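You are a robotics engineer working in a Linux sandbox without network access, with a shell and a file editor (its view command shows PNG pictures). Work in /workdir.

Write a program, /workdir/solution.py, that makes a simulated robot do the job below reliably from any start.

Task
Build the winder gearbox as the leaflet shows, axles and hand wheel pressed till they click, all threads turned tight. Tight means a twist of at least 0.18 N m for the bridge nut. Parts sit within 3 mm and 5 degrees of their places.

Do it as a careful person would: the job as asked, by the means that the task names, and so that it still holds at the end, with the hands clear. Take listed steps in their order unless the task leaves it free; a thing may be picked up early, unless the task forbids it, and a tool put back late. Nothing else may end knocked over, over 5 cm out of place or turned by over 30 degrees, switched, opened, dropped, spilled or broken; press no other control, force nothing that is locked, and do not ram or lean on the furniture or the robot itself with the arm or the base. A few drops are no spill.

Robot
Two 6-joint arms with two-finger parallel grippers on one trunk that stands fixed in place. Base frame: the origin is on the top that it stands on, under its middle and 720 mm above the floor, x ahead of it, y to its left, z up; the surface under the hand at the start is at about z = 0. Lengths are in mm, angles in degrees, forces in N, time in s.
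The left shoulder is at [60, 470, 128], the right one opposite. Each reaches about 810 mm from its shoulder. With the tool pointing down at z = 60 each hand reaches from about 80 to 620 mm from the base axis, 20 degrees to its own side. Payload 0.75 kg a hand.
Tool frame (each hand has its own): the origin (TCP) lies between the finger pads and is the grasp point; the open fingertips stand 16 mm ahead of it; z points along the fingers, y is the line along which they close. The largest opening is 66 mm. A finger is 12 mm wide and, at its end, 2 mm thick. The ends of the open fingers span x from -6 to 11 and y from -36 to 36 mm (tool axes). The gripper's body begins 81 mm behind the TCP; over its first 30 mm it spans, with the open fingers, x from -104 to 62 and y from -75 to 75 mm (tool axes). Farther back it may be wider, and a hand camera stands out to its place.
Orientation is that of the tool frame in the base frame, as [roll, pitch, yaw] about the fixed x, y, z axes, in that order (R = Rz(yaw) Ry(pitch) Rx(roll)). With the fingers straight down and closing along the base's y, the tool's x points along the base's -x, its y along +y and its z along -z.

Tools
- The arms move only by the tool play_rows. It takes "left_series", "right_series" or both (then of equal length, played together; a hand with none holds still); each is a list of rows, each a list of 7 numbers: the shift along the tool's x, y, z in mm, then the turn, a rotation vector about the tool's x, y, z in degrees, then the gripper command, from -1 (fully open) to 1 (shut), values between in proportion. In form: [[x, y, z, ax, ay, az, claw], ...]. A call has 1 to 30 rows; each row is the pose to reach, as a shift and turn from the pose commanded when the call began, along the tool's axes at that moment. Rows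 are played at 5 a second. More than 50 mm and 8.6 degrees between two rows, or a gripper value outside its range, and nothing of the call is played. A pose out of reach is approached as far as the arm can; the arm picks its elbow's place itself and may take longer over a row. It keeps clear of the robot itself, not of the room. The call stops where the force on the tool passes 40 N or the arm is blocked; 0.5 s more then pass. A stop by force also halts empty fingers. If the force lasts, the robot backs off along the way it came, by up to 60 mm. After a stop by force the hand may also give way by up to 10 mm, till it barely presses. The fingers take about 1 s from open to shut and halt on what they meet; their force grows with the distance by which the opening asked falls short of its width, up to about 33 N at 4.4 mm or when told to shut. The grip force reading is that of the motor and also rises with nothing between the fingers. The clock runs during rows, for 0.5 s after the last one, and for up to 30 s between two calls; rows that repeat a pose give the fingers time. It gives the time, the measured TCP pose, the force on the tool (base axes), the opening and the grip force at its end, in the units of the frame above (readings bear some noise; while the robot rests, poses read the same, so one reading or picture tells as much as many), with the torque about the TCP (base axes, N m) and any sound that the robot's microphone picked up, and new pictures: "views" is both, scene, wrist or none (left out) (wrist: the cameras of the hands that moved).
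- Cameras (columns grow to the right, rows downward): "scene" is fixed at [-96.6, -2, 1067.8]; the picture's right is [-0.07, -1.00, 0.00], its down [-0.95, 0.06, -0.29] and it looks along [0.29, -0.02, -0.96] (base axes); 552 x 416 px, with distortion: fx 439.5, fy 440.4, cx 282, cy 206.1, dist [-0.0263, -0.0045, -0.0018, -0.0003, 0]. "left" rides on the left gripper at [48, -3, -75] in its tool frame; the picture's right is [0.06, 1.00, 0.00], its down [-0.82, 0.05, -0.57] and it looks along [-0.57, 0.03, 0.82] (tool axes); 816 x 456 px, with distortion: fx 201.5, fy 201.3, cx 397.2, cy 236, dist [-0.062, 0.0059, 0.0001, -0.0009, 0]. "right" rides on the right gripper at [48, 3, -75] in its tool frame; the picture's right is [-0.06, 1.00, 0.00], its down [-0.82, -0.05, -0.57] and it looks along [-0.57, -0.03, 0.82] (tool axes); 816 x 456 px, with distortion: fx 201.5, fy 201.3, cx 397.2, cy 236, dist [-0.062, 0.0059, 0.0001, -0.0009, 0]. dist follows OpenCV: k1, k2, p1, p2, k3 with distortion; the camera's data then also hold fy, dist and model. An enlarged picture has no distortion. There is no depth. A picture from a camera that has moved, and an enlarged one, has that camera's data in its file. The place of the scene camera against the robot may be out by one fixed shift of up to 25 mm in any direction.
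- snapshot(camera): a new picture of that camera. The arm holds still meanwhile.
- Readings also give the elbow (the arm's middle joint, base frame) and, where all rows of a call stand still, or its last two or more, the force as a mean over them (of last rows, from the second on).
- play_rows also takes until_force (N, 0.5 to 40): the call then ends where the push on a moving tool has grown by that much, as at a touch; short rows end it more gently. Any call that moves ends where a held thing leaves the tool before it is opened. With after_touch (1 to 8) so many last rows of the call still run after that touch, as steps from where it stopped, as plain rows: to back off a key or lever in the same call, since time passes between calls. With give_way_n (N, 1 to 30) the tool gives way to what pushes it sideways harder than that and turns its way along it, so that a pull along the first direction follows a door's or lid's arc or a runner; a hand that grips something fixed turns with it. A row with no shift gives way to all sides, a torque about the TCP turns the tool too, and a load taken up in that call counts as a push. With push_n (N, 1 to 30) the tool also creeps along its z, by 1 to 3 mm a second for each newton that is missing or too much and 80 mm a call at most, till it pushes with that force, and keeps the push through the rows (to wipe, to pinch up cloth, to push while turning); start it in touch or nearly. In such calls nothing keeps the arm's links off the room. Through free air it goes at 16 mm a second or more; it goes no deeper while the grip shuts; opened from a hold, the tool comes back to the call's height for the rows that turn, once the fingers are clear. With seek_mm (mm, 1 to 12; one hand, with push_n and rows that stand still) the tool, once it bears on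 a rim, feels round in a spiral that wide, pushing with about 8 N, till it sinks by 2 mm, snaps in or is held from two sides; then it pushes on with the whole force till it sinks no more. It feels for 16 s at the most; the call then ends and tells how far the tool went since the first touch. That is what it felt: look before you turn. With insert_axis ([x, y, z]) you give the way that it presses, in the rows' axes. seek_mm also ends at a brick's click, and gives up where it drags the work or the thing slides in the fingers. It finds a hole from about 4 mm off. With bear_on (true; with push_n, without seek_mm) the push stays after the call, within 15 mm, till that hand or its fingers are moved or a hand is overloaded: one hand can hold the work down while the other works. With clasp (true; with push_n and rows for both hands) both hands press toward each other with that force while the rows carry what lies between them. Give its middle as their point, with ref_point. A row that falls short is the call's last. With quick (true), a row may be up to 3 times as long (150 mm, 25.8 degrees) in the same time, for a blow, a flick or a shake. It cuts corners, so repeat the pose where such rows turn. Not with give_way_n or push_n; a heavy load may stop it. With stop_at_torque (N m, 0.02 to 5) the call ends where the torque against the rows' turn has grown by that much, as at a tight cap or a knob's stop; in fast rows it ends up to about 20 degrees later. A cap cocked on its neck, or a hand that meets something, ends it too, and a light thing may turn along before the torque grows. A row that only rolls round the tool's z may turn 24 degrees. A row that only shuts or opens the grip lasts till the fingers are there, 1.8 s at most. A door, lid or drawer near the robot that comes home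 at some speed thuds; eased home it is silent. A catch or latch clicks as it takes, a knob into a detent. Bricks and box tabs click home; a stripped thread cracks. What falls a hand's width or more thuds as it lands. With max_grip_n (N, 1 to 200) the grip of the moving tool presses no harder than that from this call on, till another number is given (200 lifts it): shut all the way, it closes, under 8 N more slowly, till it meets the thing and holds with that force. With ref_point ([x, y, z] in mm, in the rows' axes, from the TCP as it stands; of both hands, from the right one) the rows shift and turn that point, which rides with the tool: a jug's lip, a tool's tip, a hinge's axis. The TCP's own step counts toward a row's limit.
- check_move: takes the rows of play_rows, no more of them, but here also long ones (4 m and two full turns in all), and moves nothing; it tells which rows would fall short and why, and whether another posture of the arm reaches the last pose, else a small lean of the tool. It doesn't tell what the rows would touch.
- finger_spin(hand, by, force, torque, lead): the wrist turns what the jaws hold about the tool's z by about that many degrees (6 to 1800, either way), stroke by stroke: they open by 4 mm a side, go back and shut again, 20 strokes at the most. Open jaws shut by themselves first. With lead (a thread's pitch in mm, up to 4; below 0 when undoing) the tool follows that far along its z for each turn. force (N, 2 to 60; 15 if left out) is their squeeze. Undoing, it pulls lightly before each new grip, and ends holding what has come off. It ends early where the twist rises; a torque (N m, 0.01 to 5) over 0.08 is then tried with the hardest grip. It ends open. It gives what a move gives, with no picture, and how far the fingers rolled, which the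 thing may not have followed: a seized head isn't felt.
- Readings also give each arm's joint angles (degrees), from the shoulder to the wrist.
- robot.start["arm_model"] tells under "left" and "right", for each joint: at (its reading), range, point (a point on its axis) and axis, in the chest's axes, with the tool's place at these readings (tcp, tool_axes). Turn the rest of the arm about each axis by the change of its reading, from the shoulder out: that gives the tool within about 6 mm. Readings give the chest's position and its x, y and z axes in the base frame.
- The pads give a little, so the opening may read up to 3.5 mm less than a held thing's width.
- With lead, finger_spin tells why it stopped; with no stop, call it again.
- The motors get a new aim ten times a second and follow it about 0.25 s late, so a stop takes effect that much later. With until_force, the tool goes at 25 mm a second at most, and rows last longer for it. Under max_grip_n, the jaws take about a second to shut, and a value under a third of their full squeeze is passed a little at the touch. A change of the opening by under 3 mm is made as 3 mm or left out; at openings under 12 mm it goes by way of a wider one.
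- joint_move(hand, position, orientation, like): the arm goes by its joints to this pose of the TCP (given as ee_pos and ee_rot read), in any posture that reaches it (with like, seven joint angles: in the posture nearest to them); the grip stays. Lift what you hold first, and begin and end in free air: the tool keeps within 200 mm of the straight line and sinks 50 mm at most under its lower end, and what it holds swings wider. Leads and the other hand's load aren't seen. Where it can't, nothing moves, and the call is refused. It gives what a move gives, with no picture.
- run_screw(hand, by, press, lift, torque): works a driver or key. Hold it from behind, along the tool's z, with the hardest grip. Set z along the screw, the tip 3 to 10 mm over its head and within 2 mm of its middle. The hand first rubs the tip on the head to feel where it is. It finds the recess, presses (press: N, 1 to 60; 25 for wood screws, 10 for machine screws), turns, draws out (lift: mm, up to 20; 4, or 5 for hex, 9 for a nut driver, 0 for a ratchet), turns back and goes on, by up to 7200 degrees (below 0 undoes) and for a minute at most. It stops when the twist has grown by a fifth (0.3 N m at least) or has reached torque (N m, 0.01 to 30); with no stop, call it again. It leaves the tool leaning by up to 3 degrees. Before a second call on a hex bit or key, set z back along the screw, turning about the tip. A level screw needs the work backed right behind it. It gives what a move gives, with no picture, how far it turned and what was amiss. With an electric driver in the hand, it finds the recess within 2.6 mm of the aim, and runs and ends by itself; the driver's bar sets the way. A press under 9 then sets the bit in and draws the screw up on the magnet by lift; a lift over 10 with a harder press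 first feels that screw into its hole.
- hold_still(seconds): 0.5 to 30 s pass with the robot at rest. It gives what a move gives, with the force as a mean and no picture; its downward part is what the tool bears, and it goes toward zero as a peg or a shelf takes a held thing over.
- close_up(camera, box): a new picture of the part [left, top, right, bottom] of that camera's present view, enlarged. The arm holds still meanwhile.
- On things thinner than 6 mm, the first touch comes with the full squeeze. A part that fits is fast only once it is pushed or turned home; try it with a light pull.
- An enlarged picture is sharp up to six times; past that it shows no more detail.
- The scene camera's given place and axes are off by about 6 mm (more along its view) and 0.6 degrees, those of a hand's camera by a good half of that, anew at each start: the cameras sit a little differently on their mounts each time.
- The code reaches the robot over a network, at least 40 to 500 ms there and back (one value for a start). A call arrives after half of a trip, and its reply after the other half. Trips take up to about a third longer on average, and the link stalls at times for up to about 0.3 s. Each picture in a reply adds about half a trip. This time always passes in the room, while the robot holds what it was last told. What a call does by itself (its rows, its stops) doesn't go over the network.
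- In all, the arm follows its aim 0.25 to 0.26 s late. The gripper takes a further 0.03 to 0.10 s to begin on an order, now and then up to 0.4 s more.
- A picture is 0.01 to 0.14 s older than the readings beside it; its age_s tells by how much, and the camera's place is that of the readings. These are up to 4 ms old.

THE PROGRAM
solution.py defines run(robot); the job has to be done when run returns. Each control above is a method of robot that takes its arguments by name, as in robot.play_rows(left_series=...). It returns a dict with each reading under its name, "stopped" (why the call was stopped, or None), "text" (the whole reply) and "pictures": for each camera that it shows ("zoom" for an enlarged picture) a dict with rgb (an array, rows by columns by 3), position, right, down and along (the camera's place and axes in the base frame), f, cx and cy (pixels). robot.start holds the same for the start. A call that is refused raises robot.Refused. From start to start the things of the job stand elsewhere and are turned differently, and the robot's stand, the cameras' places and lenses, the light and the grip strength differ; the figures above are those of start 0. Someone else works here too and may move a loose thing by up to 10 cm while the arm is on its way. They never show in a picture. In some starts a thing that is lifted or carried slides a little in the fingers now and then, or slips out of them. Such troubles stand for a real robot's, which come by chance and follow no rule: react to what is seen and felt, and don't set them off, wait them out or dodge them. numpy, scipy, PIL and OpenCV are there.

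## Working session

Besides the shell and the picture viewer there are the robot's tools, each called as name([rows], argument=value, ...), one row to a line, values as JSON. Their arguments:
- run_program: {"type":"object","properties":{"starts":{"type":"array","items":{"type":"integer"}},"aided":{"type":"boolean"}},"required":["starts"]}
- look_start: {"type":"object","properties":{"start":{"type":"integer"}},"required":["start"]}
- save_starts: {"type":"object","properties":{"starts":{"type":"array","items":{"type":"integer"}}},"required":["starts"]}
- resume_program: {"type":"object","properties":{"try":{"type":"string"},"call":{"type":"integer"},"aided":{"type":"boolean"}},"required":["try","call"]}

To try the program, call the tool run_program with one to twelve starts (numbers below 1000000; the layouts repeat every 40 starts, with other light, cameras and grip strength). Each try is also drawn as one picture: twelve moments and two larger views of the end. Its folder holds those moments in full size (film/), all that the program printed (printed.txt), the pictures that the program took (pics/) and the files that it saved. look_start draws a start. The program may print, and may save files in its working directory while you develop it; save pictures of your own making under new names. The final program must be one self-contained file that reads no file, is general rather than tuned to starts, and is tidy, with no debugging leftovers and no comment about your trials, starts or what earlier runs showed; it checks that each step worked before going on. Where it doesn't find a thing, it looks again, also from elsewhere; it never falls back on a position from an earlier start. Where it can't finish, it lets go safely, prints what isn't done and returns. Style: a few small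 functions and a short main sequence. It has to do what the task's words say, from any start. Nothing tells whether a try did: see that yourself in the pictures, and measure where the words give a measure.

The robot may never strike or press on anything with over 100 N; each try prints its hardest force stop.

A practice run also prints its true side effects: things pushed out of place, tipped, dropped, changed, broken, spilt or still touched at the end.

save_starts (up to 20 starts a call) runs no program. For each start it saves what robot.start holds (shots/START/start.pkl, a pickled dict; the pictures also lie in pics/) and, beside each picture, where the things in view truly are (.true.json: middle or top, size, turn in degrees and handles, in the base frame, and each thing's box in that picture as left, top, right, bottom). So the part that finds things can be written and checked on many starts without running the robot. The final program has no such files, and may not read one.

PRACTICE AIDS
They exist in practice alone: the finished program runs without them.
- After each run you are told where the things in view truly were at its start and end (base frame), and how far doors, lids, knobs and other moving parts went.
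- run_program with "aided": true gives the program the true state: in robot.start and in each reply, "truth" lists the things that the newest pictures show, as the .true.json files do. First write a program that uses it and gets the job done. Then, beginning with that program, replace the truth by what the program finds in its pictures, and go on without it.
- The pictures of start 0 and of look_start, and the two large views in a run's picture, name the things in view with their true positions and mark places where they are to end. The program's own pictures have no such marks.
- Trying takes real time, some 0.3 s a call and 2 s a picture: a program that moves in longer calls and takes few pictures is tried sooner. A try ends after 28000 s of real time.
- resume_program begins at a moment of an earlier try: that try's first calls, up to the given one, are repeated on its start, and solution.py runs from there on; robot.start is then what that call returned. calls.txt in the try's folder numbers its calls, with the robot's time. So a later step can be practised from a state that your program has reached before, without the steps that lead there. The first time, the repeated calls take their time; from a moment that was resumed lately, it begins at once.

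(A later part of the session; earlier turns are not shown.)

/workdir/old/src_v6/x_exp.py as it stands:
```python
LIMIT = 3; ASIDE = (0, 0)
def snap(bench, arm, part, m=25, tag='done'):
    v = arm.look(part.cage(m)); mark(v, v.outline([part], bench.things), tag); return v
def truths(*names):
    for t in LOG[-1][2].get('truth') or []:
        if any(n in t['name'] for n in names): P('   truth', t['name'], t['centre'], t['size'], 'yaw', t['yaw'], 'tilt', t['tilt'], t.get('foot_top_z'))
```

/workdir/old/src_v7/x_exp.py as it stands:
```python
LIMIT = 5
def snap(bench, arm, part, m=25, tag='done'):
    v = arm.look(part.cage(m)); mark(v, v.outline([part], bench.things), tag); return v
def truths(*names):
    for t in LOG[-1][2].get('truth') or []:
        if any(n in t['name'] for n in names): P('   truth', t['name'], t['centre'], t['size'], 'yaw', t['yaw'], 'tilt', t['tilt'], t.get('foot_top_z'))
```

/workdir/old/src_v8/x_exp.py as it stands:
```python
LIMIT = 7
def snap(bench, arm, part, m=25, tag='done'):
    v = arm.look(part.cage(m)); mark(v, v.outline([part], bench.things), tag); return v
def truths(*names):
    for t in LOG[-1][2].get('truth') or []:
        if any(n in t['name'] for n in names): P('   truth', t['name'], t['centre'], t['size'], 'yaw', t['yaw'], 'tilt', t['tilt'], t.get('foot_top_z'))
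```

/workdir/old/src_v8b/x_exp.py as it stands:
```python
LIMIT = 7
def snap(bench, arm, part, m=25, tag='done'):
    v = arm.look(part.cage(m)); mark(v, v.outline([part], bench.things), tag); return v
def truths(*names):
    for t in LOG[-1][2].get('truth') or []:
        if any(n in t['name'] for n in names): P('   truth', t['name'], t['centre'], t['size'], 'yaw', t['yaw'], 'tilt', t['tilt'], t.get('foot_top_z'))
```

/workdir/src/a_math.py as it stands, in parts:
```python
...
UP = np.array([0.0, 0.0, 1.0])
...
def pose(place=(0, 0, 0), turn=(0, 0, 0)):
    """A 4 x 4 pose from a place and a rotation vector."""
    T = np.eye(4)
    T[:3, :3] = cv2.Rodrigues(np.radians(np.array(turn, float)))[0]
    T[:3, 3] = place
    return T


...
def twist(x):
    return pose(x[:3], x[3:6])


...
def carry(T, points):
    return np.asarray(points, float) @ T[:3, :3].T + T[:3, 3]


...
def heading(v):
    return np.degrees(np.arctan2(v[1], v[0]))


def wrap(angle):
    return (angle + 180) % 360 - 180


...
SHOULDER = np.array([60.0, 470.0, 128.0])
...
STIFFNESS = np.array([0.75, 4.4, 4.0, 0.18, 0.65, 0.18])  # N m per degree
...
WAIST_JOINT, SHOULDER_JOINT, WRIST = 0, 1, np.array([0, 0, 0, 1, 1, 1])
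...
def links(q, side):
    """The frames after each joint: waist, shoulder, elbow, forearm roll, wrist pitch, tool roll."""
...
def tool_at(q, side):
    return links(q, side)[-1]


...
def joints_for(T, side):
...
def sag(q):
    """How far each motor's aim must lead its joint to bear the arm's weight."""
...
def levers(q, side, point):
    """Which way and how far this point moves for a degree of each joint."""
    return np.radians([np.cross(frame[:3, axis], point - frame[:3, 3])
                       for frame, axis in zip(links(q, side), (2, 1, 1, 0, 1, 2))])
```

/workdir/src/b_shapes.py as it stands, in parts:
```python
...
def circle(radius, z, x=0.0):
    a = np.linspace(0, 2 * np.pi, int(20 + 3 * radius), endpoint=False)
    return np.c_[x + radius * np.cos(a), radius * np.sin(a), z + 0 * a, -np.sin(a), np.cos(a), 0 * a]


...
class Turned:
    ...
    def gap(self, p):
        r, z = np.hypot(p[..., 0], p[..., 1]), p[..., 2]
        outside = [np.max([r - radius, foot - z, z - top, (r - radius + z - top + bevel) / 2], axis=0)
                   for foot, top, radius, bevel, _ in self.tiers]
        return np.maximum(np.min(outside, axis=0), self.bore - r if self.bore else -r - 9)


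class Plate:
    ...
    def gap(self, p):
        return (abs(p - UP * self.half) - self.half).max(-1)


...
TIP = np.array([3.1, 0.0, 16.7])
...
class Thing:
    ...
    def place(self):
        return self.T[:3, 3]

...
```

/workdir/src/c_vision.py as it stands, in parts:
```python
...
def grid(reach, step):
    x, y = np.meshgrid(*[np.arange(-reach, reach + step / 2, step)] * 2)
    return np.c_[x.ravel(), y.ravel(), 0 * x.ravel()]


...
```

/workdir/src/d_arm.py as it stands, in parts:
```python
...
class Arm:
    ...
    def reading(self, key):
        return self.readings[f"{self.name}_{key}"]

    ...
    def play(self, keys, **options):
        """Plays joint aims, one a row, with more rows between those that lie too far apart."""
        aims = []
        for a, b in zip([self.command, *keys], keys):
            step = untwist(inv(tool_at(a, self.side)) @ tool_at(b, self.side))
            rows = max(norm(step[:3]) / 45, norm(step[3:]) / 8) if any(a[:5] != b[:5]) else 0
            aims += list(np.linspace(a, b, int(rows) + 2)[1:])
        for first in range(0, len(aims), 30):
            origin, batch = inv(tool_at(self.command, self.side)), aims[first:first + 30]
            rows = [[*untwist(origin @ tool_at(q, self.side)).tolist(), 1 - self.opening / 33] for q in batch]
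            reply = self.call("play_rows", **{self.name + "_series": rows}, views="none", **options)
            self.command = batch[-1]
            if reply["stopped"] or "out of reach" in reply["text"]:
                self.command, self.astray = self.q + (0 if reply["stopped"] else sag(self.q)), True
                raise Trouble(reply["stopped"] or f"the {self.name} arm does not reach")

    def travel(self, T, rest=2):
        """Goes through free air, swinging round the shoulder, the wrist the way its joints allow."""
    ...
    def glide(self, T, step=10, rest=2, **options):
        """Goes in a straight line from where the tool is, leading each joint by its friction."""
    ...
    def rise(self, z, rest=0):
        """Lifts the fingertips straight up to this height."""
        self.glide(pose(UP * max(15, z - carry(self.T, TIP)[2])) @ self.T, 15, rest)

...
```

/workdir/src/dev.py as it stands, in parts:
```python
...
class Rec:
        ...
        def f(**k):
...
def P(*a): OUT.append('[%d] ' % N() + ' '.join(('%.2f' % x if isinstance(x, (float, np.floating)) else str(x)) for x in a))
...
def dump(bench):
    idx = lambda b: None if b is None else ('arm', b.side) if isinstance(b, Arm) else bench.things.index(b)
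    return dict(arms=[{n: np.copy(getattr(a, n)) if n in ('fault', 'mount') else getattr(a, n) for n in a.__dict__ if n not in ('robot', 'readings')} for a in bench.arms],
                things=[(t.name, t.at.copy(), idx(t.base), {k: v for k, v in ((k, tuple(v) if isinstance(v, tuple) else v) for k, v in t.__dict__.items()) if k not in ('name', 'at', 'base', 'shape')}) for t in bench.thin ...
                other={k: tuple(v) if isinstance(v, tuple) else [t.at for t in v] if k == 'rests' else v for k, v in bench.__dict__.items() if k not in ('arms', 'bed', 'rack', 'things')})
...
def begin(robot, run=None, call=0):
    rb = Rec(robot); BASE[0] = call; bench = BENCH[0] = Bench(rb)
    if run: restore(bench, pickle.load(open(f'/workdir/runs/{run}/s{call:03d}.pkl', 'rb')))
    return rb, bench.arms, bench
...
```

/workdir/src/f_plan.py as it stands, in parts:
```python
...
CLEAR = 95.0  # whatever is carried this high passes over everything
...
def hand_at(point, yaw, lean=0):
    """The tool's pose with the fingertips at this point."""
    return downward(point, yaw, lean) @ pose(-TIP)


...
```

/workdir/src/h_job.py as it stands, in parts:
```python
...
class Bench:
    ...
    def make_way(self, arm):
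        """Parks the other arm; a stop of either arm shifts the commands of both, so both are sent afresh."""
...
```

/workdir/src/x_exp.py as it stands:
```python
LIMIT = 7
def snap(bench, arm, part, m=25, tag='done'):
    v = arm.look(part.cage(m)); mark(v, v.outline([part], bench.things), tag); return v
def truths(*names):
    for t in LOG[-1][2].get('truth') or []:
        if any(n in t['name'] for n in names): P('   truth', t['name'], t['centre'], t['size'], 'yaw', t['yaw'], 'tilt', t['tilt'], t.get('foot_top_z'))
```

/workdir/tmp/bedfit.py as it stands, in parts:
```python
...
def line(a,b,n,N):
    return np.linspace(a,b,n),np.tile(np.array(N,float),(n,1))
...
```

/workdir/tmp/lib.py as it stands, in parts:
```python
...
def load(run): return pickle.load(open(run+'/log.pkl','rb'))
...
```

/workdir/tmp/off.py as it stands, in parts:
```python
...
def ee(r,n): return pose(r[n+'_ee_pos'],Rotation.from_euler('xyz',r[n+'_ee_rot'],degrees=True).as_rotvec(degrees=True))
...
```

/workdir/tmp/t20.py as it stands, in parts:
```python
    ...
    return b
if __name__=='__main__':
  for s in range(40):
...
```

```bash
cd /workdir && cat tmp/x_side.py tmp/x_rc.py tmp/rc.sh tmp/x_rel.py tmp/full.sh tmp/mk.sh tmp/res.sh; cat tmp/crop.py tmp/t98.py
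```

```text
SIDE_LEAN, PINCH_HEIGHT, GEAR_LIFT = 65, 27, 36
HAND_POINTS = np.vstack([np.array(list(product(*np.linspace(*box, 5).T))) for box in HAND_BOXES]
                        + [[(x, y, z) for x in (-28, 28) for y in (-32, 32) for z in (-50, -65)]])


def beside(foot, yaw, back=0):
    """The hand's pose from the side, its fingertips so far short of an axle that stands at `foot`."""
    return hand_at(foot + UP * (PINCH_HEIGHT - AXLE_FOOT) + spin(2, yaw)[:3, 0] * (back - 2), yaw, SIDE_LEAN)


def two_hands(bench, axle, wheel):
    """The handiest way for one hand to pinch the axle from the side while the other holds its gear up."""
    low = np.vstack([TRUNK] + [carry(t.T, t.shape.rims[:, :3]) for t in (bench.rack, *bench.rests)])
    options = []
    for (pincher, lifter), flank, slant in product((bench.arms, bench.arms[::-1]), (1, -1), range(-10, 31, 10)):
        yaw = heading(bench.bed.T[:3, 0]) + flank * (90 + slant)
        poses = [beside(axle.place, yaw, back) for back in (0, 35)]
        cost = max(strain(T, pincher.side) for T in poses) + abs(slant - 10) / 20
        if cost < np.inf:
            elbow, wrist = (links(joints_for(poses[1], pincher.side), pincher.side)[i][:3, 3] for i in (2, 3))
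            room = min(*(clearance(T, 14, low, bench.backdrop + 60) for T in poses),
                       norm(np.linspace(elbow, wrist, 12)[:, None] - TRUNK, axis=2).min() - 35)
            for lean in range(-40, 41, 10):
                extra, turn = stance(bench, lifter, wheel.place + UP * GEAR_LIFT, GRIPS[wheel.name], lean, ALL_ROUND, wheel,
                                     carry(poses[0], HAND_POINTS))
                options.append((cost + crowding(room + 6) + extra + abs(lean) / 20, pincher, yaw, lifter, turn, lean, room, slant, extra))
    return min(options, key=first)
def lead(arm, point): return np.degrees(arm.levers(point)) @ UP / -1000 / STIFFNESS
def side_look(bench, arm, axle, tag=''):
    v = arm.look(carry(bench.bed.T, [(axle.step.x + x, 0, z) for x in (-70, 120) for z in (-15, 75)]))
    see_bed(bench, v); mark(v, v.outline(bench.family(bench.bed), bench.things), 'side')
    P('RES side', tag, 'tip', carry(inv(axle.T), carry(arm.T, TIP)) + (0, 0, 6), 'y axis z', np.degrees(arm.T[2, 1]), 'w', arm.width, arm.clicks, arm.pops)
    return v
def rc(bench, grip_n=5):
    axle, gear, wheel = (next(t for t in bench.things if t.step == LEAFLET[i]) for i in (0, 8, -1))
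    c, arm, yaw, lifter, turn, lean, *_ = two_hands(bench, axle, wheel); P('RES', c, arm.name, yaw, turn, lean)
    bench.make_way(arm); arm.opening = 13
    arm.travel(pose(UP * 100) @ beside(axle.place, yaw, 35), rest=0)
    arm.glide(pose(UP * 40) @ beside(axle.place, yaw, 35), 15, rest=4); side_look(bench, arm, axle)
    arm.glide(pose(UP * 5) @ beside(axle.place, yaw, 35), rest=4); side_look(bench, arm, axle)
    seen = bench.bed.T
    move = Move(0, lifter, lean, turn, turn, None); lifter.opening = 54
    lifter.travel(approach(move, wheel, 35), rest=4)
    for reach, height, step in ((8, 23, 8), (3, 7, 5)):
        P('RES locate', locate(bench, lifter, wheel, reach), wheel.at[:3, 3])
        lifter.lower(approach(move, wheel, height), step, rest=3)
    lifter.grip(0, max_grip_n=grip_n); T0 = lifter.T
    P('RES gripped', lifter.width, carry(inv(wheel.T), carry(lifter.T, TIP)))
    lifter.glide(pose(UP * GEAR_LIFT) @ T0, step=3)
    lifter.play([lifter.repose])
    P('RES lifted', lifter.width, untwist(lifter.T @ inv(T0))[3:], carry(lifter.T, TIP) - carry(T0, TIP), lifter.reading('ft_force'))
    up = (carry(lifter.T, TIP) - carry(T0, TIP))[2]
    wheel.at = shift(wheel.step.x, 0, wheel.step.z + up); gear.at = shift(0, 0, up) @ gear.at
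    bench.bed.T = seen; side_look(bench, arm, axle)
    arm.glide(beside(axle.place, yaw, 14), 5, rest=3); side_look(bench, arm, axle)
    arm.dip(TIP, carry(beside(axle.place, yaw), TIP), 0, WAIST_JOINT); arm.play([arm.repose]); side_look(bench, arm, axle)
    lifter.grip(54, max_grip_n=200); lifter.rise(190)
    side_look(bench, arm, axle, 'let go')
    checkpoint(bench, 'under')
    arm.snapped = False; out = spin(2, yaw)[:3, 0]
    where = lambda: (carry(arm.T, TIP) - axle.place) @ spin(2, yaw)[:3, :3] + (0, 0, 6)
    for n in range(3):
        if n: arm.dip(TIP, carry(beside(axle.place, yaw), TIP), 0, WAIST_JOINT); arm.play([arm.repose])
        arm.grip(0); side_look(bench, arm, axle, 'shut')
        base, q0, z0 = arm.repose, arm.q, where()[2]
        for s in (0, 1.2, 2.4, 0, -1.2, -2.4, 0):
            arm.play([base + leadv(arm, carry(arm.T, TIP), -2 * UP + s * out)] * 3)
            P('RES sweep', s, arm.q - q0, where())
        side_look(bench, arm, axle, 'swept')
        for F in (3, 6, 9, 12, 15, 18, 21, 24):
            if arm.snapped or where()[2] < z0 - 4: break
            arm.play([base + lead(arm, carry(arm.T, TIP)) * F] * 3)
            P('RES', F, arm.q - q0, where(), arm.reading('ft_force'), arm.reading('moment'))
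        side_look(bench, arm, axle, 'pushed')
        arm.play([arm.repose] * 3); P('RES eased', arm.clicks, arm.pops)
        arm.grip(13); side_look(bench, arm, axle, 'open')
        if arm.snapped: break
    arm.glide(beside(axle.place, yaw, 35), 4); side_look(bench, arm, axle, 'out')
def leadv(arm, point, f): return np.degrees(arm.levers(point)) @ f / 1000 / STIFFNESS
cd /workdir; (cat tmp/x_side.py tmp/x_rc.py; cat <<EOF
@guarded
def run(robot):
    rb, arms, bench = begin(robot, '$1', $2)
    for arm in arms:
        if carry(arm.T, TIP)[2] < CLEAR + 50: arm.rise(CLEAR + 60)
    rc(bench, $3)
EOF
) | sh tmp/mk.sh
def setup(bench, part, lean=0, point=TIP):
    top = lambda above=0: carry(part.T, UP * (part.shape.height + above))
    _, yaw, arm = min(((*stance(bench, arm, top(), Grip(0, 0), lean, ALL_ROUND, part), arm) for arm in bench.arms), key=first)
    hand = lambda above: downward(top(above), yaw, lean) @ pose(-point)
    bench.make_way(arm); arm.opening = 0; arm.astray = True
    arm.travel(hand(35), rest=4)
    see_bed(bench, arm.look(carry(bench.bed.T, grid(42, 84) + (part.at[0, 3], 0, 40))))
    arm.lower(hand(20)); arm.lower(hand(5), rest=2)
    return arm, top, hand
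def lead(arm, point): return np.degrees(arm.levers(point)) @ UP / -1000 / STIFFNESS
E = np.eye(6)
def L0(arm, p, F): arm.snapped = False; arm.click(p, F)
def L1(arm, p, F):
    base = arm.repose
    arm.play([base + E[1] * FRICTION[1] + lead(arm, p) * F * s for s in (0.2, 0.4, 0.6, 0.8, 1, 1)])
def R0(arm, p): arm.ease(p)
def R1(arm, p): arm.play([arm.repose - E[1] * 2] * 3)
def raw(arm, aims, **o):
    origin = inv(tool_at(arm.command, arm.side))
    rows = [[*untwist(origin @ tool_at(q, arm.side)).tolist(), 1 - arm.opening / 33] for q in aims]
    arm.call('play_rows', **{arm.name + '_series': rows}, views='none', **o); arm.command = aims[-1]
def R2(arm, p): raw(arm, [arm.repose - E[1] * 10] * 3, quick=True)
def R3(arm, p):
    start, end = arm.command[1] - 2 * FRICTION[1], arm.repose[1] - FRICTION[1] - 1
    arm.play([arm.bear(arm.repose - E[4] * 0.25, p, s, -FRICTION[1])[0] for s in np.linspace(start, end, 8)])
def trial(bench, part, plans, n, F=26, lean=0, point=TIP, stop=False):
    arm, top, hand = setup(bench, part, lean, point); tally = {}
    for i in range(n):
        for L, R in plans:
            if carry(arm.T, point)[2] - top()[2] > 9: arm.lower(hand(15)); arm.lower(hand(5), rest=2)
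            arm.dip(point, top(1.5), 0)
            p0, q0 = arm.pops, arm.q
            L(arm, top(), F); p1, q1 = arm.pops, arm.q
            off, f, m = carry(arm.T, point) - top(), arm.reading('ft_force'), arm.reading('moment')
            R(arm, top()); p2 = arm.pops
            key = L.__name__ + R.__name__; t = tally.setdefault(key, [0, 0, 0]); t[0] += 1; t[1] += p1 - p0; t[2] += p2 - p1
            P('RES', key, 'pops', p1 - p0, p2 - p1, 'off', off, 'F', f, m, 'dq', (q1 - q0)[:5], (arm.q - q1)[:5])
            if p2 > p0:
                if stop: P('TALLY', tally); return
                arm.dip(point, top(2), 0); L2(arm, top(), 18); R2(arm, None)
                if bench.unclicked():
                    arm.rise(CLEAR + 15)
                    for k in range(4):
                        if bench.unclicked(): press(bench, part)
                    arm, top, hand = setup(bench, part, lean, point)
    P('TALLY', tally)
def LP(arm, p, F):
    base = arm.repose
    raw(arm, [base + E[1] * FRICTION[1] + lead(arm, p) * F * s for s in (0.5, 1, 1, 1)] + [base - E[1] * 10] * 3, quick=True)
def RP(arm, p): pass
def gauge_wheel(bench, arm, part):
    bridge = next(t for t in bench.things if t.name == 'bridge')
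    view = arm.look(part.cage(22))
    B = bridge.T
    B = pose(best_guess(bench, view, bridge, grid(4, 0.5))[1][:3, 3] - B[:3, 3]) @ B
    group = [Thing(t.name, B @ inv(bridge.T) @ t.T) for t in (bridge,)]
    W = Thing(part.name, B @ inv(bridge.T) @ part.T)
    B2, s1 = _fit(view, B, view.outline(group, [W] + [t for t in bench.things if t.name == 'nut']), np.array([2, 2, 0.01, 0.01, 0.01, 0.5]), (1.5, 1, 0.6, 0.4))
    W2, s2 = _fit(view, W.T, view.outline([W]), np.array([2, 2, 0.01, 0.01, 0.01, 0.01]), (2, 1.5, 1, 0.6, 0.4))
    mark(view, np.vstack([view.outline([Thing('bridge', B2)], [W]), view.outline([Thing(part.name, W2)])]), 'g')
    return carry(inv(B2), W2[:3, 3])[:2] - (-2 * PITCH, 0), carry(inv(B2), carry(arm.T, TIP + (4, 0, 0)))[:2] - (-2 * PITCH, 0), round(s1, 2), round(s2, 2)
BASEQ = [0, 0]
def L2(arm, p, F):
    BASEQ[:] = arm.repose, F + 3
    arm.play([BASEQ[0] + lead(arm, p) * (F + 3) * s for s in (0.2, 0.4, 0.6, 0.8, 1, 1)])
def R4(arm, p):
    base, l = arm.repose, lead(arm, p)
    arm.play([base + l * F for F in (20, 14, 8, 2, -3)] + [base - 3 * l - E[1] * s for s in (0.6, 1.2, 2)])
def R6(arm, p):
    base, l = arm.repose, lead(arm, p)
    arm.play([base - 10 * l, base - 10 * l - E[1] * 2])
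def R7(arm, p):
    base, l = arm.repose, lead(arm, p)
    arm.play([base + l * F for F in (20, 14, 8, 4, 4, 4)])
    base = arm.repose; P('  mid', arm.pops, arm.reading('ft_force'))
    arm.play([base + l * F for F in (2, 0)] + [base - E[1] * s for s in (0.6, 1.2, 2)])
def R8(arm, p, k=40):
    base, l = arm.repose, lead(arm, p)
    raw(arm, [base - k * l] * 3, quick=True)
cd /workdir; sh tmp/mk.sh <<'EOF'
@guarded
def run(robot):
    rb, arms, bench = begin(robot)
    main(bench)
EOF
cd /workdir; cat src/[a-w]_*.py src/dev.py src/x_exp.py - > solution.py
cd /workdir; r=$(ls -t runs | head -1); echo $r $(date +%T); grep -E "RES|TALLY|Trace|Error|heard|STOP|REFUSED" runs/$r/out.txt | cut -c1-170 | tail -${1:-8}
import sys
exec(open('/workdir/tmp/t43.py').read())
ims = []
for v in views(sys.argv[1]):
    if v.who in ('side_look', 'see_side', 'pinch_home') and (len(sys.argv) < 3 or int(sys.argv[2]) <= v.n <= int(sys.argv[3])):
        b = bench_of(v); u = v.pixels(carry(b.bed.T, (-72.7, 0, 36))[None])[0].astype(int)
        im = cv2.getRectSubPix(cv2.imread(v.file), (240, 300), (float(u[0]), float(u[1])))
        im = cv2.resize((255 * (im[::-1, ::-1] / 255) ** 0.7).astype(np.uint8), (300, 375), interpolation=cv2.INTER_CUBIC); cv2.putText(im, str(v.n), (5, 20), 0, 0.7, (0, 255, 255), 2); ims.append(im)
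while len(ims) % 5: ims.append(0 * ims[0])
cv2.imwrite('/workdir/tmp/a.png', np.vstack([np.hstack(ims[i:i + 5]) for i in range(0, len(ims), 5)]))
import pickle, sys, numpy as np
L = pickle.load(open(f'/workdir/runs/{sys.argv[1]}/log.pkl', 'rb')); base = int(sys.argv[2])
for i, (n, k, r) in enumerate(L):
    if int(sys.argv[3]) <= i + base <= int(sys.argv[4]) and 'left_ee_pos' in r:
        s = sys.argv[5]; print(i + base, n, [x for x in k if 'series' in x], r['time'], r[s + '_ee_pos'], r[s + '_ee_rot'], r[s + '_ft_force'], r[s + '_gripper_width'], r[s + '_joint angles'], [l[:90] for l in r['text'].split('\n') if not l.startswith(('left', 'right', 'chest', 'time', 'stops so'))])
```

```bash
cd /workdir && ls runs | tail -5 && cut -c1-200 runs/078_start11/out.txt | grep -v "fit \|  bed" | head -70
```

```text
074_start11
075_start11
076_start11
077_start11
078_start11
[827] RES 3.89 left -195.15 300 30
[831] RES side  tip [ 0.63 32.94 66.03] y axis z 0.20 w 12.90 4 3
[833] RES side  tip [ 2.59 33.39 29.88] y axis z 0.32 w 12.90 4 3
[836] RES locate True [-73.19   0.99  74.13]
[838] RES locate True [-73.15   1.    74.06]
[840] RES gripped 41.70 [-0.98  0.19  3.76]
[842] RES lifted 41.70 [-0.15 -0.08  0.16] [ 0.98 -0.12 34.94] [2.6, 3.9, 0.4]
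[843] RES side  tip [ 3.34 34.35 27.55] y axis z 0.56 w 12.90 4 3
[845] RES side  tip [-3.19 11.26 26.7 ] y axis z -0.10 w 12.90 4 3
[845]   centre [ 6.75 -4.42]
[846]   centre [-1.49  1.07]
[847]   centre [ 1.04 -0.13]
[848]   centre [ 0.24 -1.25]
[849]   centre [-1.44 -0.19]
[850]   centre [-0.33 -0.14]
[853] RES side  tip [-8.23  5.6  26.79] y axis z -0.45 w 12.90 4 3
[856] RES side let go tip [-8.59  5.96 26.77] y axis z -0.45 w 12.60 4 3
[856] ===== under t 2017.80
[858] RES side shut tip [-9.47  5.75 26.81] y axis z -0.45 w 0.00 4 3
[859] RES sweep 0 [-0.   -0.04 -0.08 -0.71 -0.73  0.17] [ 6.53 10.03 24.23]
[860] RES sweep 1.20 [-0.12 -0.03 -0.04 -0.89 -0.97  0.15] [ 7.76 10.49 23.09]
[861] RES sweep 2.40 [-0.67  0.02 -0.05 -1.39 -0.9   0.15] [11.18 11.86 22.17]
[862] RES sweep 0 [-0.22 -0.01 -0.05 -0.87 -1.1   0.21] [ 8.49 11.35 22.69]
[863] RES sweep -1.20 [ 0.01  0.   -0.12 -0.52 -0.84  0.17] [ 6.41 10.86 24.13]
[864] RES sweep -2.40 [ 0.03  0.   -0.12 -0.51 -0.85  0.17] [ 6.31 10.84 24.13]
[865] RES sweep 0 [-0.07 -0.01 -0.1  -0.74 -0.84  0.16] [ 7.03 10.61 23.82]
[866] RES side swept tip [-9.75  7.84 23.5 ] y axis z -0.76 w 0.00 4 3
[867] RES 3 [-0.08  0.03 -0.06 -0.99 -0.89  0.02] [ 7.66  9.47 22.5 ] [-0.3, -0.8, 2.0] [0.05, -0.19, -0.08]
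[868] RES side pushed tip [-9.09  8.13 22.63] y axis z -0.87 w 0.00 4 3
[869] RES eased 4 3
[870] heard: pop
[871] RES side open tip [-12.25  10.67  22.88] y axis z -1.07 w 12.20 3 4
[871]   centre [-0.97  6.37]
[872]   centre [-0.19  0.26]
[876] RES side shut tip [-14.19   8.76  27.07] y axis z -1.09 w 0.00 3 4
[877] RES sweep 0 [ 0.05  0.05 -0.07 -0.36 -0.77 -0.02] [ 8.86 15.45 24.31]
[878] RES sweep 1.20 [-0.31  0.05 -0.04 -1.01 -0.73 -0.05] [11.37 15.39 23.27]
[879] RES sweep 2.40 [-0.73  0.11 -0.09 -1.12 -1.02 -0.01] [14.29 18.04 22.04]
[880] RES sweep 0 [-0.15  0.1  -0.07 -0.8  -1.08 -0.03] [10.79 15.88 22.36]
[881] RES sweep -1.20 [ 0.14  0.1  -0.05 -0.35 -0.86 -0.27] [ 8.49 15.03 23.7 ]
[882] RES sweep -2.40 [ 0.84  0.08 -0.08 -0.33 -0.78  0.31] [ 4.23 11.44 24.21]
[883] RES sweep 0 [ 0.32  0.08 -0.02 -0.31 -0.76 -0.24] [ 7.32 13.83 24.01]
[884] RES side swept tip [-13.22   8.07  24.15] y axis z -1.49 w 0.00 3 4
[885] RES 3 [ 0.31  0.11 -0.02 -0.91 -1.24 -0.2 ] [ 8.41 13.19 21.7 ] [0.4, 0.4, 2.4] [-0.01, -0.01, -0.1]
[886] RES side pushed tip [-12.69   9.48  21.55] y axis z -1.67 w 0.00 3 4
[887] RES eased 3 4
[889] RES side open tip [-9.29  4.58 21.37] y axis z -1.79 w 12.20 3 4
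[889]   centre [-2.32  9.59]
[890]   centre [-1.57  2.24]
[891]   centre [-0.58  1.11]
[892]   centre [ 1.43 -2.43]
[893]   centre [ 0.74 -0.11]
[894]   centre [ 0.65 -0.04]
[895]   centre [-1.55 -0.17]
[896]   centre [-1.36 -0.17]
[901] RES side shut tip [-6.59  7.48 24.75] y axis z -1.22 w 0.00 3 4
[902] RES sweep 0 [ 0.04 -0.03 -0.1  -0.66 -0.75  0.1 ] [ 8.16  7.45 22.28]
[903] RES sweep 1.20 [-0.26  0.01 -0.12 -1.03 -0.76  0.11] [10.13  8.09 21.46]
[904] RES sweep 2.40 [-0.74 -0.04 -0.03 -1.22 -0.75  0.05] [13.18  9.6  21.14]
[905] RES sweep 0 [-0.19  0.03 -0.07 -0.6  -0.87 -0.03] [ 9.71  8.73 21.47]
[906] RES sweep -1.20 [ 0.13  0.05 -0.11 -0.51 -0.93 -0.01] [ 7.83  7.67 21.48]
[907] RES sweep -2.40 [ 0.3  -0.01 -0.11 -0.1  -0.84  0.39] [ 6.36  7.69 22.81]
[908] RES sweep 0 [ 0.23 -0.02 -0.15 -0.74 -0.6   0.25] [ 6.81  6.19 22.69]
[909] RES side swept tip [-6.05  8.22 22.63] y axis z -1.44 w 0.00 3 4
[910] RES 3 [ 0.17 -0.04 -0.07 -1.02 -0.77  0.19] [ 8.72  6.08 21.52] [0.9, -1.6, -0.4] [0.07, -0.18, -0.07]
[911] RES 6 [-0.04 -0.13 -0.15 -1.81 -0.71  0.32] [10.3   5.69 21.28] [0.7, -1.9, 5.6] [0.02, -0.25, -0.07]
[912] RES 9 [-0.02 -0.46 -0.29 -2.76 -1.26  0.23] [11.31  5.81 21.11] [1.5, 1.4, 10.9] [0.0, -0.16, -0.19]
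[913] RES 12 [-0.1  -0.8  -0.34 -3.72 -1.62  0.22] [12.87  5.64 21.15] [0.7, 1.3, 18.6] [0.01, -0.12, -0.3]
[914] RES 15 [-0.12 -1.01 -0.57 -4.62 -1.9   0.35] [13.73  6.   21.3 ] [-0.5, -1.9, 22.3] [0.03, -0.55, -0.09]
[915] RES 18 [-0.18 -1.12 -0.85 -5.72 -1.99  0.32] [14.65  5.7  21.05] [1.1, -0.2, 27.9] [-0.1, -0.46, -0.2]
```

```bash
cd /workdir && cat tmp/t43.py | head -50; cat tmp/t58.py; cut -c1-200 runs/078_start11/out.txt | grep -v "fit \|  bed" | sed -n '71,90p'
```

```text
exec(open('/workdir/tmp/off.py').read())
_views=views
for f in ('d_arm','e_cal','f_plan','g_find','h_job'): exec(open(f'/workdir/src/{f}.py').read())
exec(open('/workdir/src/dev.py').read().split('_fit, _look')[0])
views=_views
class R: start={}
def bench_of(v): return restore(Bench(R),v.state)
exec(open('/workdir/tmp/off.py').read())
run,base,a,b,nm=sys.argv[1],int(sys.argv[2]),int(sys.argv[3]),int(sys.argv[4]),sys.argv[5]; side=1 if nm=='left' else -1
L=pickle.load(open(f'/workdir/runs/{run}/log.pkl','rb'))
np.set_printoptions(precision=2,formatter={'float':lambda x:'%6.2f'%x})
q0=None
for n in range(a,b+1):
    c,k,r=L[n-base]
    if c!='play_rows': continue
    q=joints_for(ee(r,nm),side); J=np.array(r[nm+'_joint angles'])
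    row=np.array(k[nm+'_series'][-1][:6])
    if q0 is not None:
        cmd=joints_for(tool_at(q0,side)@twist(row),side)-q0
        print(n,len(k[nm+'_series']),'dcmd',cmd,'dq',q-q0,'dJ',(J-J0)[[0,1,3,4,5,6]],'%.1f'%(r['time']-t0))
    q0,J0,t0=q,J,r['time']
print(q0,norm(wrist_of(tool_at(q0,side),side)))
[916] RES 21 [-0.27 -1.3  -1.05 -6.59 -2.07  0.19] [15.7   5.88 21.41] [1.4, -1.5, 34.8] [-0.09, -0.3, -0.4]
[917] RES 24 [-0.29 -1.32 -1.26 -7.18 -2.02 -0.09] [15.91  5.78 21.49] [0.4, -1.3, 39.4] [-0.05, -0.46, -0.39]
[918] RES side pushed tip [-6.1  19.44 20.98] y axis z -5.43 w 0.00 3 4
[919] RES eased 3 4
[921] RES side open tip [-9.5  18.82 21.94] y axis z -5.67 w 12.90 3 4
[923] RES side out tip [ 3.85 28.05 25.14] y axis z -0.00 w 12.90 3 4
[923] ===== end t 2136.60
```

```bash
cd /workdir && cat > tmp/t100.py <<'EOF'
exec(open('/workdir/tmp/t43.py').read())
np.set_printoptions(precision=2,formatter={'float':lambda x:'%6.2f'%x})
run,base,a,b,nm=sys.argv[1],int(sys.argv[2]),int(sys.argv[3]),int(sys.argv[4]),sys.argv[5]; side=1 if nm=='left' else -1
L=pickle.load(open(f'/workdir/runs/{run}/log.pkl','rb'))
cmd=None
for n in range(base+1,b+1):
    c,k,r=L[n-base]
    if c=='joint_move' and k['hand']==nm:
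        cmd=pose(k['position'],Rotation.from_euler('xyz',k['orientation'],degrees=True).as_rotvec(degrees=True))
    if c=='play_rows' and nm+'_series' in k and cmd is not None:
        cmd=cmd@twist(np.array(k[nm+'_series'][-1][:6]))
    if n<a or c!='play_rows' or cmd is None: continue
    T=ee(r,nm); q=joints_for(T,side); lead=joints_for(cmd,side)-q-sag(q)
    F,M=np.array(r[nm+'_ft_force']),np.array(r[nm+'_moment'])
    axes=np.array([f[:3,ax] for f,ax in zip(links(q,side),(2,1,1,0,1,2))])
    tau=np.degrees(levers(q,side,T[:3,3]))@F/1000+axes@M
    print(n,'lead',lead,'tau',-tau,'K',-tau/lead)
print(q)
EOF
python3 tmp/t100.py 078_start11 826 905 919 left
```

```text
Traceback (most recent call last):
  File "/workdir/tmp/t100.py", line 18, in <module>
    print(q)
          ^
NameError: name 'q' is not defined
```

```bash
cd /workdir && sed -i "s|^cmd=None|cmd=None\nif len(sys.argv)>6: cmd=tool_at(pickle.load(open(f'/workdir/runs/{sys.argv[6]}/s{base:03d}.pkl','rb'))['arms'][side<0]['command'],side)|" tmp/t100.py && python3 tmp/t100.py 078_start11 826 905 919 left 075_start11
```

```text
905 lead [  0.19   0.15   0.18  -0.45   0.40   0.03] tau [ -0.14   0.35  -0.05   0.00  -0.11  -0.02] K [ -0.72   2.35  -0.25  -0.01  -0.27  -0.75]
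906 lead [  0.40   0.12   0.19  -0.24   0.62   0.01] tau [  0.63  -0.29  -0.07   0.14   0.27   0.07] K [  1.60  -2.43  -0.37  -0.59   0.43   9.80]
907 lead [  0.75   0.18   0.16  -0.35   0.69  -0.39] tau [ -0.23  -0.27  -1.21   0.53  -0.02   0.08] K [ -0.31  -1.56  -7.70  -1.51  -0.03  -0.21]
908 lead [ -0.23   0.21   0.26  -0.31   0.13  -0.25] tau [ -0.09  -0.04   0.20  -0.30   0.10  -0.18] K [  0.38  -0.19   0.75   0.95   0.76   0.72]
910 lead [ -0.17   0.31   0.24  -0.56   0.06  -0.19] tau [  0.02  -0.08   0.40  -0.35   0.00  -0.14] K [ -0.12  -0.26   1.66   0.62   0.06   0.72]
911 lead [  0.04   0.67   0.49  -1.34  -0.70  -0.33] tau [  0.15   2.38   1.87  -0.98  -0.90  -0.11] K [  3.76   3.55   3.84   0.73   1.28   0.34]
912 lead [  0.02   1.27   0.79  -2.00  -0.85  -0.24] tau [ -0.66   4.22   1.97  -1.05  -1.90  -0.12] K [-43.63   3.31   2.48   0.53   2.23   0.50]
913 lead [  0.10   1.89   1.02  -2.66  -1.14  -0.23] tau [ -0.21   7.26   3.69  -1.86  -2.80  -0.17] K [ -2.20   3.84   3.62   0.70   2.46   0.74]
914 lead [  0.12   2.38   1.42  -3.41  -1.49  -0.35] tau [  0.64   8.99   5.58  -2.74  -3.33  -0.20] K [  5.11   3.78   3.94   0.80   2.24   0.57]
915 lead [  0.18   2.76   1.87  -3.98  -2.01  -0.33] tau [ -0.19  11.17   6.39  -3.10  -4.25  -0.11] K [ -1.08   4.05   3.43   0.78   2.11   0.35]
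916 lead [  0.27   3.21   2.24  -4.82  -2.53  -0.19] tau [  0.13  13.98   8.36  -4.05  -4.81  -0.18] K [  0.48   4.36   3.73   0.84   1.90   0.90]
917 lead [  0.29   3.50   2.62  -5.96  -3.17   0.08] tau [  0.47  15.73   9.26  -4.55  -5.46  -0.24] K [  1.64   4.49   3.53   0.76   1.72  -2.89]
919 lead [  0.01   0.02   0.14   0.06   0.48  -0.05] tau [ -0.72  -0.03  -1.55   0.80  -0.60   0.17] K [-83.76  -1.73 -10.99  12.53  -1.25  -3.40]
[-87.93  23.01 122.36  87.05  57.83 -145.25]
```

```bash
cd /workdir && cat > tmp/t101.py <<'EOF'
exec(open('/workdir/tmp/t43.py').read())
np.set_printoptions(precision=2,formatter={'float':lambda x:'%6.2f'%x})
def rows_of(run, base=0, src=None):
    L=pickle.load(open(f'/workdir/runs/{run}/log.pkl','rb')); out=[]
    for nm,side in (('left',1),('right',-1)):
        cmd=None
        if src:
            a=pickle.load(open(f'/workdir/runs/{src}/s{base:03d}.pkl','rb'))['arms'][side<0]
            cmd=tool_at(a['command'],side)
        for n,(c,k,r) in enumerate(L):
            if c=='start': continue
            if r.get('stopped') or 'out of reach' in r.get('text',''): cmd=None; continue
            if c=='joint_move' and k['hand']==nm:
                cmd=pose(k['position'],Rotation.from_euler('xyz',k['orientation'],degrees=True).as_rotvec(degrees=True))
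            if c=='play_rows' and nm+'_series' in k and cmd is not None:
                cmd=cmd@twist(np.array(k[nm+'_series'][-1][:6]))
                T=ee(r,nm); q=joints_for(T,side); lead=wrap(joints_for(cmd,side)-q)
                F,M=np.array(r[nm+'_ft_force']),np.array(r[nm+'_moment'])
                axes=np.array([f[:3,ax] for f,ax in zip(links(q,side),(2,1,1,0,1,2))])
                tau=-(np.degrees(levers(q,side,T[:3,3]))@F/1000+axes@M)
                out.append((n+base,side,q,lead,lead-sag(q),tau,F,len(k[nm+'_series'])))
    return out
if __name__=='__main__' and len(sys.argv)>1:
    import matplotlib; matplotlib.use('Agg'); import matplotlib.pyplot as plt
    fig,ax=plt.subplots(2,3,figsize=(15,9))
    for run in sys.argv[1:]:
        D=rows_of(run); x=np.array([d[4] for d in D]); y=np.array([d[5] for d in D])
        for j in range(6): ax.flat[j].plot(x[:,j],y[:,j],'.',ms=3)
    for j in range(6):
        g=np.array([-4,4]); ax.flat[j].plot(g,g*STIFFNESS[j],'k-',lw=.5); ax.flat[j].set_xlim(-4,4); ax.flat[j].grid()
    plt.tight_layout(); plt.savefig('/workdir/tmp/a.png',dpi=80)
EOF
python3 tmp/t101.py 052_start1 052_start3 052_start11 052_start10
```

```text
Traceback (most recent call last):
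  File "/workdir/tmp/t101.py", line 24, in <module>
    import matplotlib; matplotlib.use('Agg'); import matplotlib.pyplot as plt
    ^^^^^^^^^^^^^^^^^
ModuleNotFoundError: No module named 'matplotlib'
```

```bash
cd /workdir && python3 - <<'EOF'
s=open('tmp/t101.py').read()
s=s[:s.index("if __name__")]+'''
def scatter(sets, lims, size=420):
    im=np.full((size,size,3),255,np.uint8); (x0,x1),(y0,y1)=lims
    px=lambda x,y:(int((x-x0)/(x1-x0)*size),int((y1-y)/(y1-y0)*size))
    for g in range(int(x0),int(x1)+1): cv2.line(im,px(g,y0),px(g,y1),(225,)*3 if g else (120,)*3)
    for g in range(int(y0),int(y1)+1): cv2.line(im,px(x0,g),px(x1,g),(225,)*3 if g else (120,)*3)
    for (xs,ys),c in zip(sets,[(255,0,0),(0,150,0),(0,0,255),(0,140,200),(200,0,200),(0,0,0)]):
        for x,y in zip(xs,ys):
            if x0<x<x1 and y0<y<y1: cv2.circle(im,px(x,y),1,c,-1)
    return im,px
if len(sys.argv)>1 and sys.argv[0].endswith('t101.py'):
    Ds=[rows_of(r) for r in sys.argv[1:]]; ims=[]
    for j in range(6):
        lim=(3,16,12,2,3,1)[j]
        im,px=scatter([([d[4][j] for d in D],[d[5][j] for d in D]) for D in Ds],((-4,4),(-lim,lim)))
        cv2.line(im,px(-4,-4*STIFFNESS[j]),px(4,4*STIFFNESS[j]),(0,0,0)); cv2.putText(im,'j%d lim %g'%(j,lim),(5,20),0,.6,(0,0,0)); ims.append(im)
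    cv2.imwrite('/workdir/tmp/a.png',np.vstack([np.hstack(ims[:3]),np.hstack(ims[3:])]))
'''
open('tmp/t101.py','w').write(s)
EOF
python3 tmp/t101.py 052_start1 052_start3 052_start11 052_start10
```

```text
(no output)
```

View /workdir/tmp/a.png

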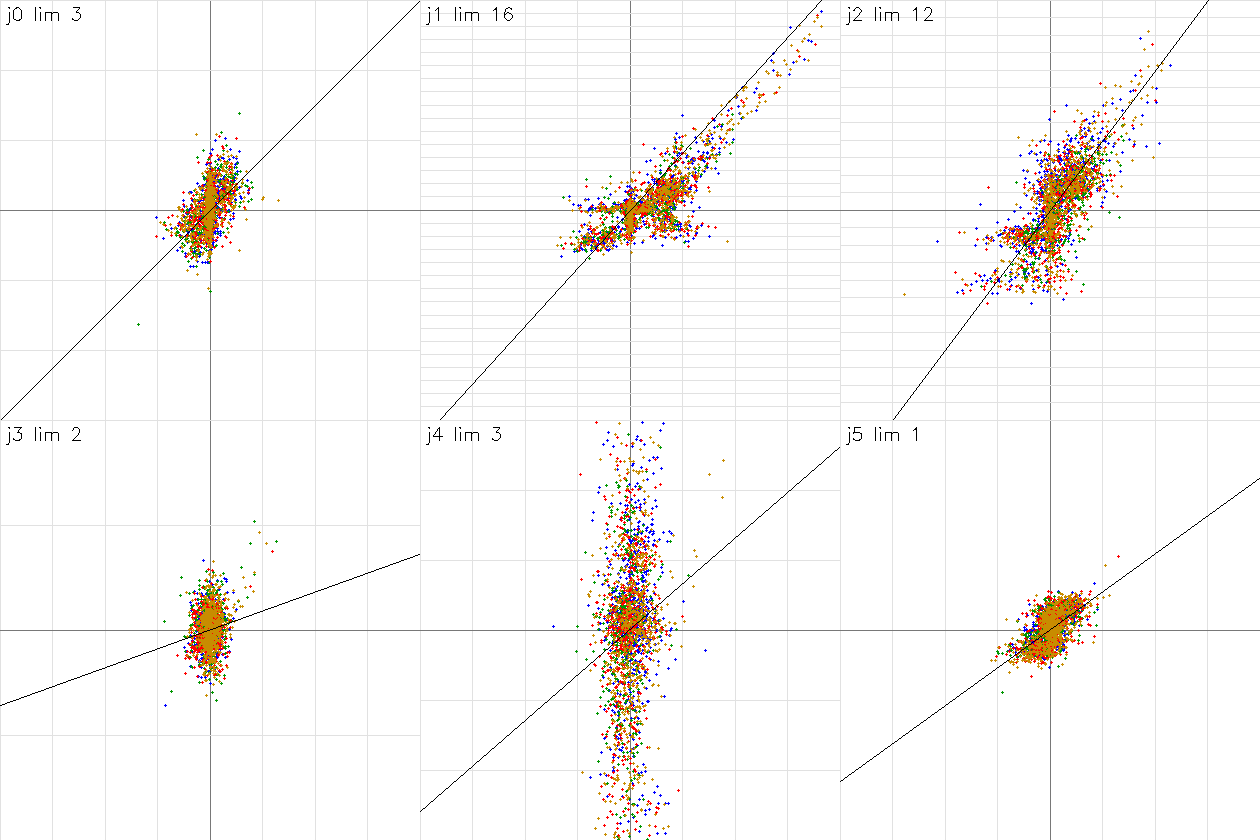

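```bash
cd /workdir && cat > tmp/x_k.py <<'EOF'
def taus(arm):
    q = arm.q; T = tool_at(q, arm.side); F, M = np.array(arm.reading('ft_force')), np.array(arm.reading('moment'))
    axes = np.array([f[:3, ax] for f, ax in zip(links(q, arm.side), (2, 1, 1, 0, 1, 2))])
    return -(np.degrees(levers(q, arm.side, T[:3, 3])) @ F / 1000 + axes @ M)
DATA = []
def note(arm, tag):
    DATA.append((tag, arm.side, arm.q, arm.command - arm.repose, taus(arm), arm.reading('ft_force'), arm.reading('moment')))
    pickle.dump(DATA, open('k.pkl', 'wb'))
    P('RES', tag, 'lead', arm.command - arm.repose, 'tau', taus(arm), 'F', arm.reading('ft_force'), 'tip', carry(arm.T, TIP))
def ident(bench, arm):
    spots = np.array(list(product(range(140, 300, 20), np.arange(120, 330, 20) * arm.side, [2])), float)
    room = np.min([t.gap(spots + UP * t.place[2]) for t in bench.things + bench.rests], axis=0)
    spot = spots[room.argmax()] * [1, 1, 0]; P('RES spot', spot, room.max())
    bench.make_way(arm); arm.opening = 0
    yaw = heading(SHOULDER * [1, arm.side, 0] - spot)
    arm.travel(hand_at(spot + UP * 120, yaw)); arm.glide(hand_at(spot + UP * 20, yaw), 20); arm.glide(hand_at(spot - UP * 2, yaw), 5)
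    E = np.eye(6); base = arm.repose
    per = np.degrees(arm.levers(spot)) @ UP / -1000 / STIFFNESS * (1 - WRIST)
    arm.play([base + per * f for f in (8, 16, 24, 24, 24)]); note(arm, 'down'); base = base + per * 24
    for j, amp in ((0, 1.2), (3, 1), (4, 0.6), (5, 1)):
        for s in (1, 2, 3, 1.5, 0, -1, -2, -3, -1.5, 0):
            arm.play([base + E[j] * s * amp] * 4); note(arm, 'j%d' % j)
    arm.play([arm.repose] * 2); arm.rise(150)
@guarded
def run(robot):
    rb, arms, bench = begin(robot, '075_start11', 826)
    for arm in arms:
        if carry(arm.T, TIP)[2] < CLEAR + 50: arm.rise(CLEAR + 60)
    ident(bench, arms[0])
EOF
sh tmp/mk.sh < tmp/x_k.py
```

```text
(no output)
```

resume_program(try="075_start11", call=826)

```text
start 11: the program ran to its end; ended at 2014 s after 33 calls; force stops 1, the hardest at 48 N; side effects: none; picture: runs/079_start11/film.png
truly, at the start (base frame, mm): gearbox bed middle [259.0, 16.0, 39.0], turned -95.0 degrees; short spacer middle [131.0, 115.0, 4.0], turned 46.0 degrees; medium spacer middle [124.0, 254.0, 9.0], turned -97.0 degrees; long spacer middle [166.0, 318.0, 13.0], turned -7.0 degrees; input gear middle [272.0, -182.0, 34.0], turned 105.0 degrees; double gear middle [193.0, -171.0, 9.0], turned -115.0 degrees; double gear middle [292.0, -497.0, 9.0], turned 39.0 degrees; double gear middle [98.0, -216.0, 9.0], turned -129.0 degrees; output gear middle [368.0, -351.0, 10.0], turned -104.0 degrees; pillar middle [224.0, 257.0, 24.0], turned -29.0 degrees; pillar middle [176.0, 257.0, 24.0], turned 68.0 degrees; gearbox bridge middle [355.0, -43.0, 15.0], turned -97.0 degrees; gear axle middle [348.0, 328.0, 38.0], turned -71.0 degrees; gear axle middle [360.0, 292.0, 38.0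], turned -71.0 degrees; gear axle middle [373.0, 256.0, 38.0], turned -71.0 degrees; gear axle middle [385.0, 220.0, 38.0], turned -71.0 degrees
truly, at the end (base frame, mm): gearbox bed middle [259.0, 14.0, 39.0], turned -95.0 degrees; input gear middle [265.0, 87.0, 50.0], turned 120.0 degrees; double gear middle [262.0, 50.0, 25.0], turned -96.0 degrees; double gear middle [256.0, -22.0, 42.0], turned 101.0 degrees; double gear middle [259.0, 14.0, 33.0], turned -125.0 degrees; output gear middle [253.0, -59.0, 53.0], turned -132.0 degrees; pillar middle [249.0, -100.0, 40.0], turned -44.0 degrees; gearbox bridge middle [259.0, 15.0, 67.0], turned -95.0 degrees; gear axle middle [259.0, 14.0, 38.0], turned 26.0 degrees; gear axle middle [262.0, 50.0, 38.0], turned 18.0 degrees; bridge nut middle [249.0, -101.0, 77.0], turned -28.0 degrees; bridge nut middle [268.0, 129.0, 77.0], turned -171.0 degrees; hand wheel middle [265.0, 87.0, 83.0], turned -130.0 degrees; axle holder middle [376.0, 254.0, 12.0], turned -72.0 degrees; leaflet middle [541.0, -360.0, 133.0], turned 90.0 degrees; cover nut middle [310.0, 660.0, 8.0], turned 90.0 degrees
```

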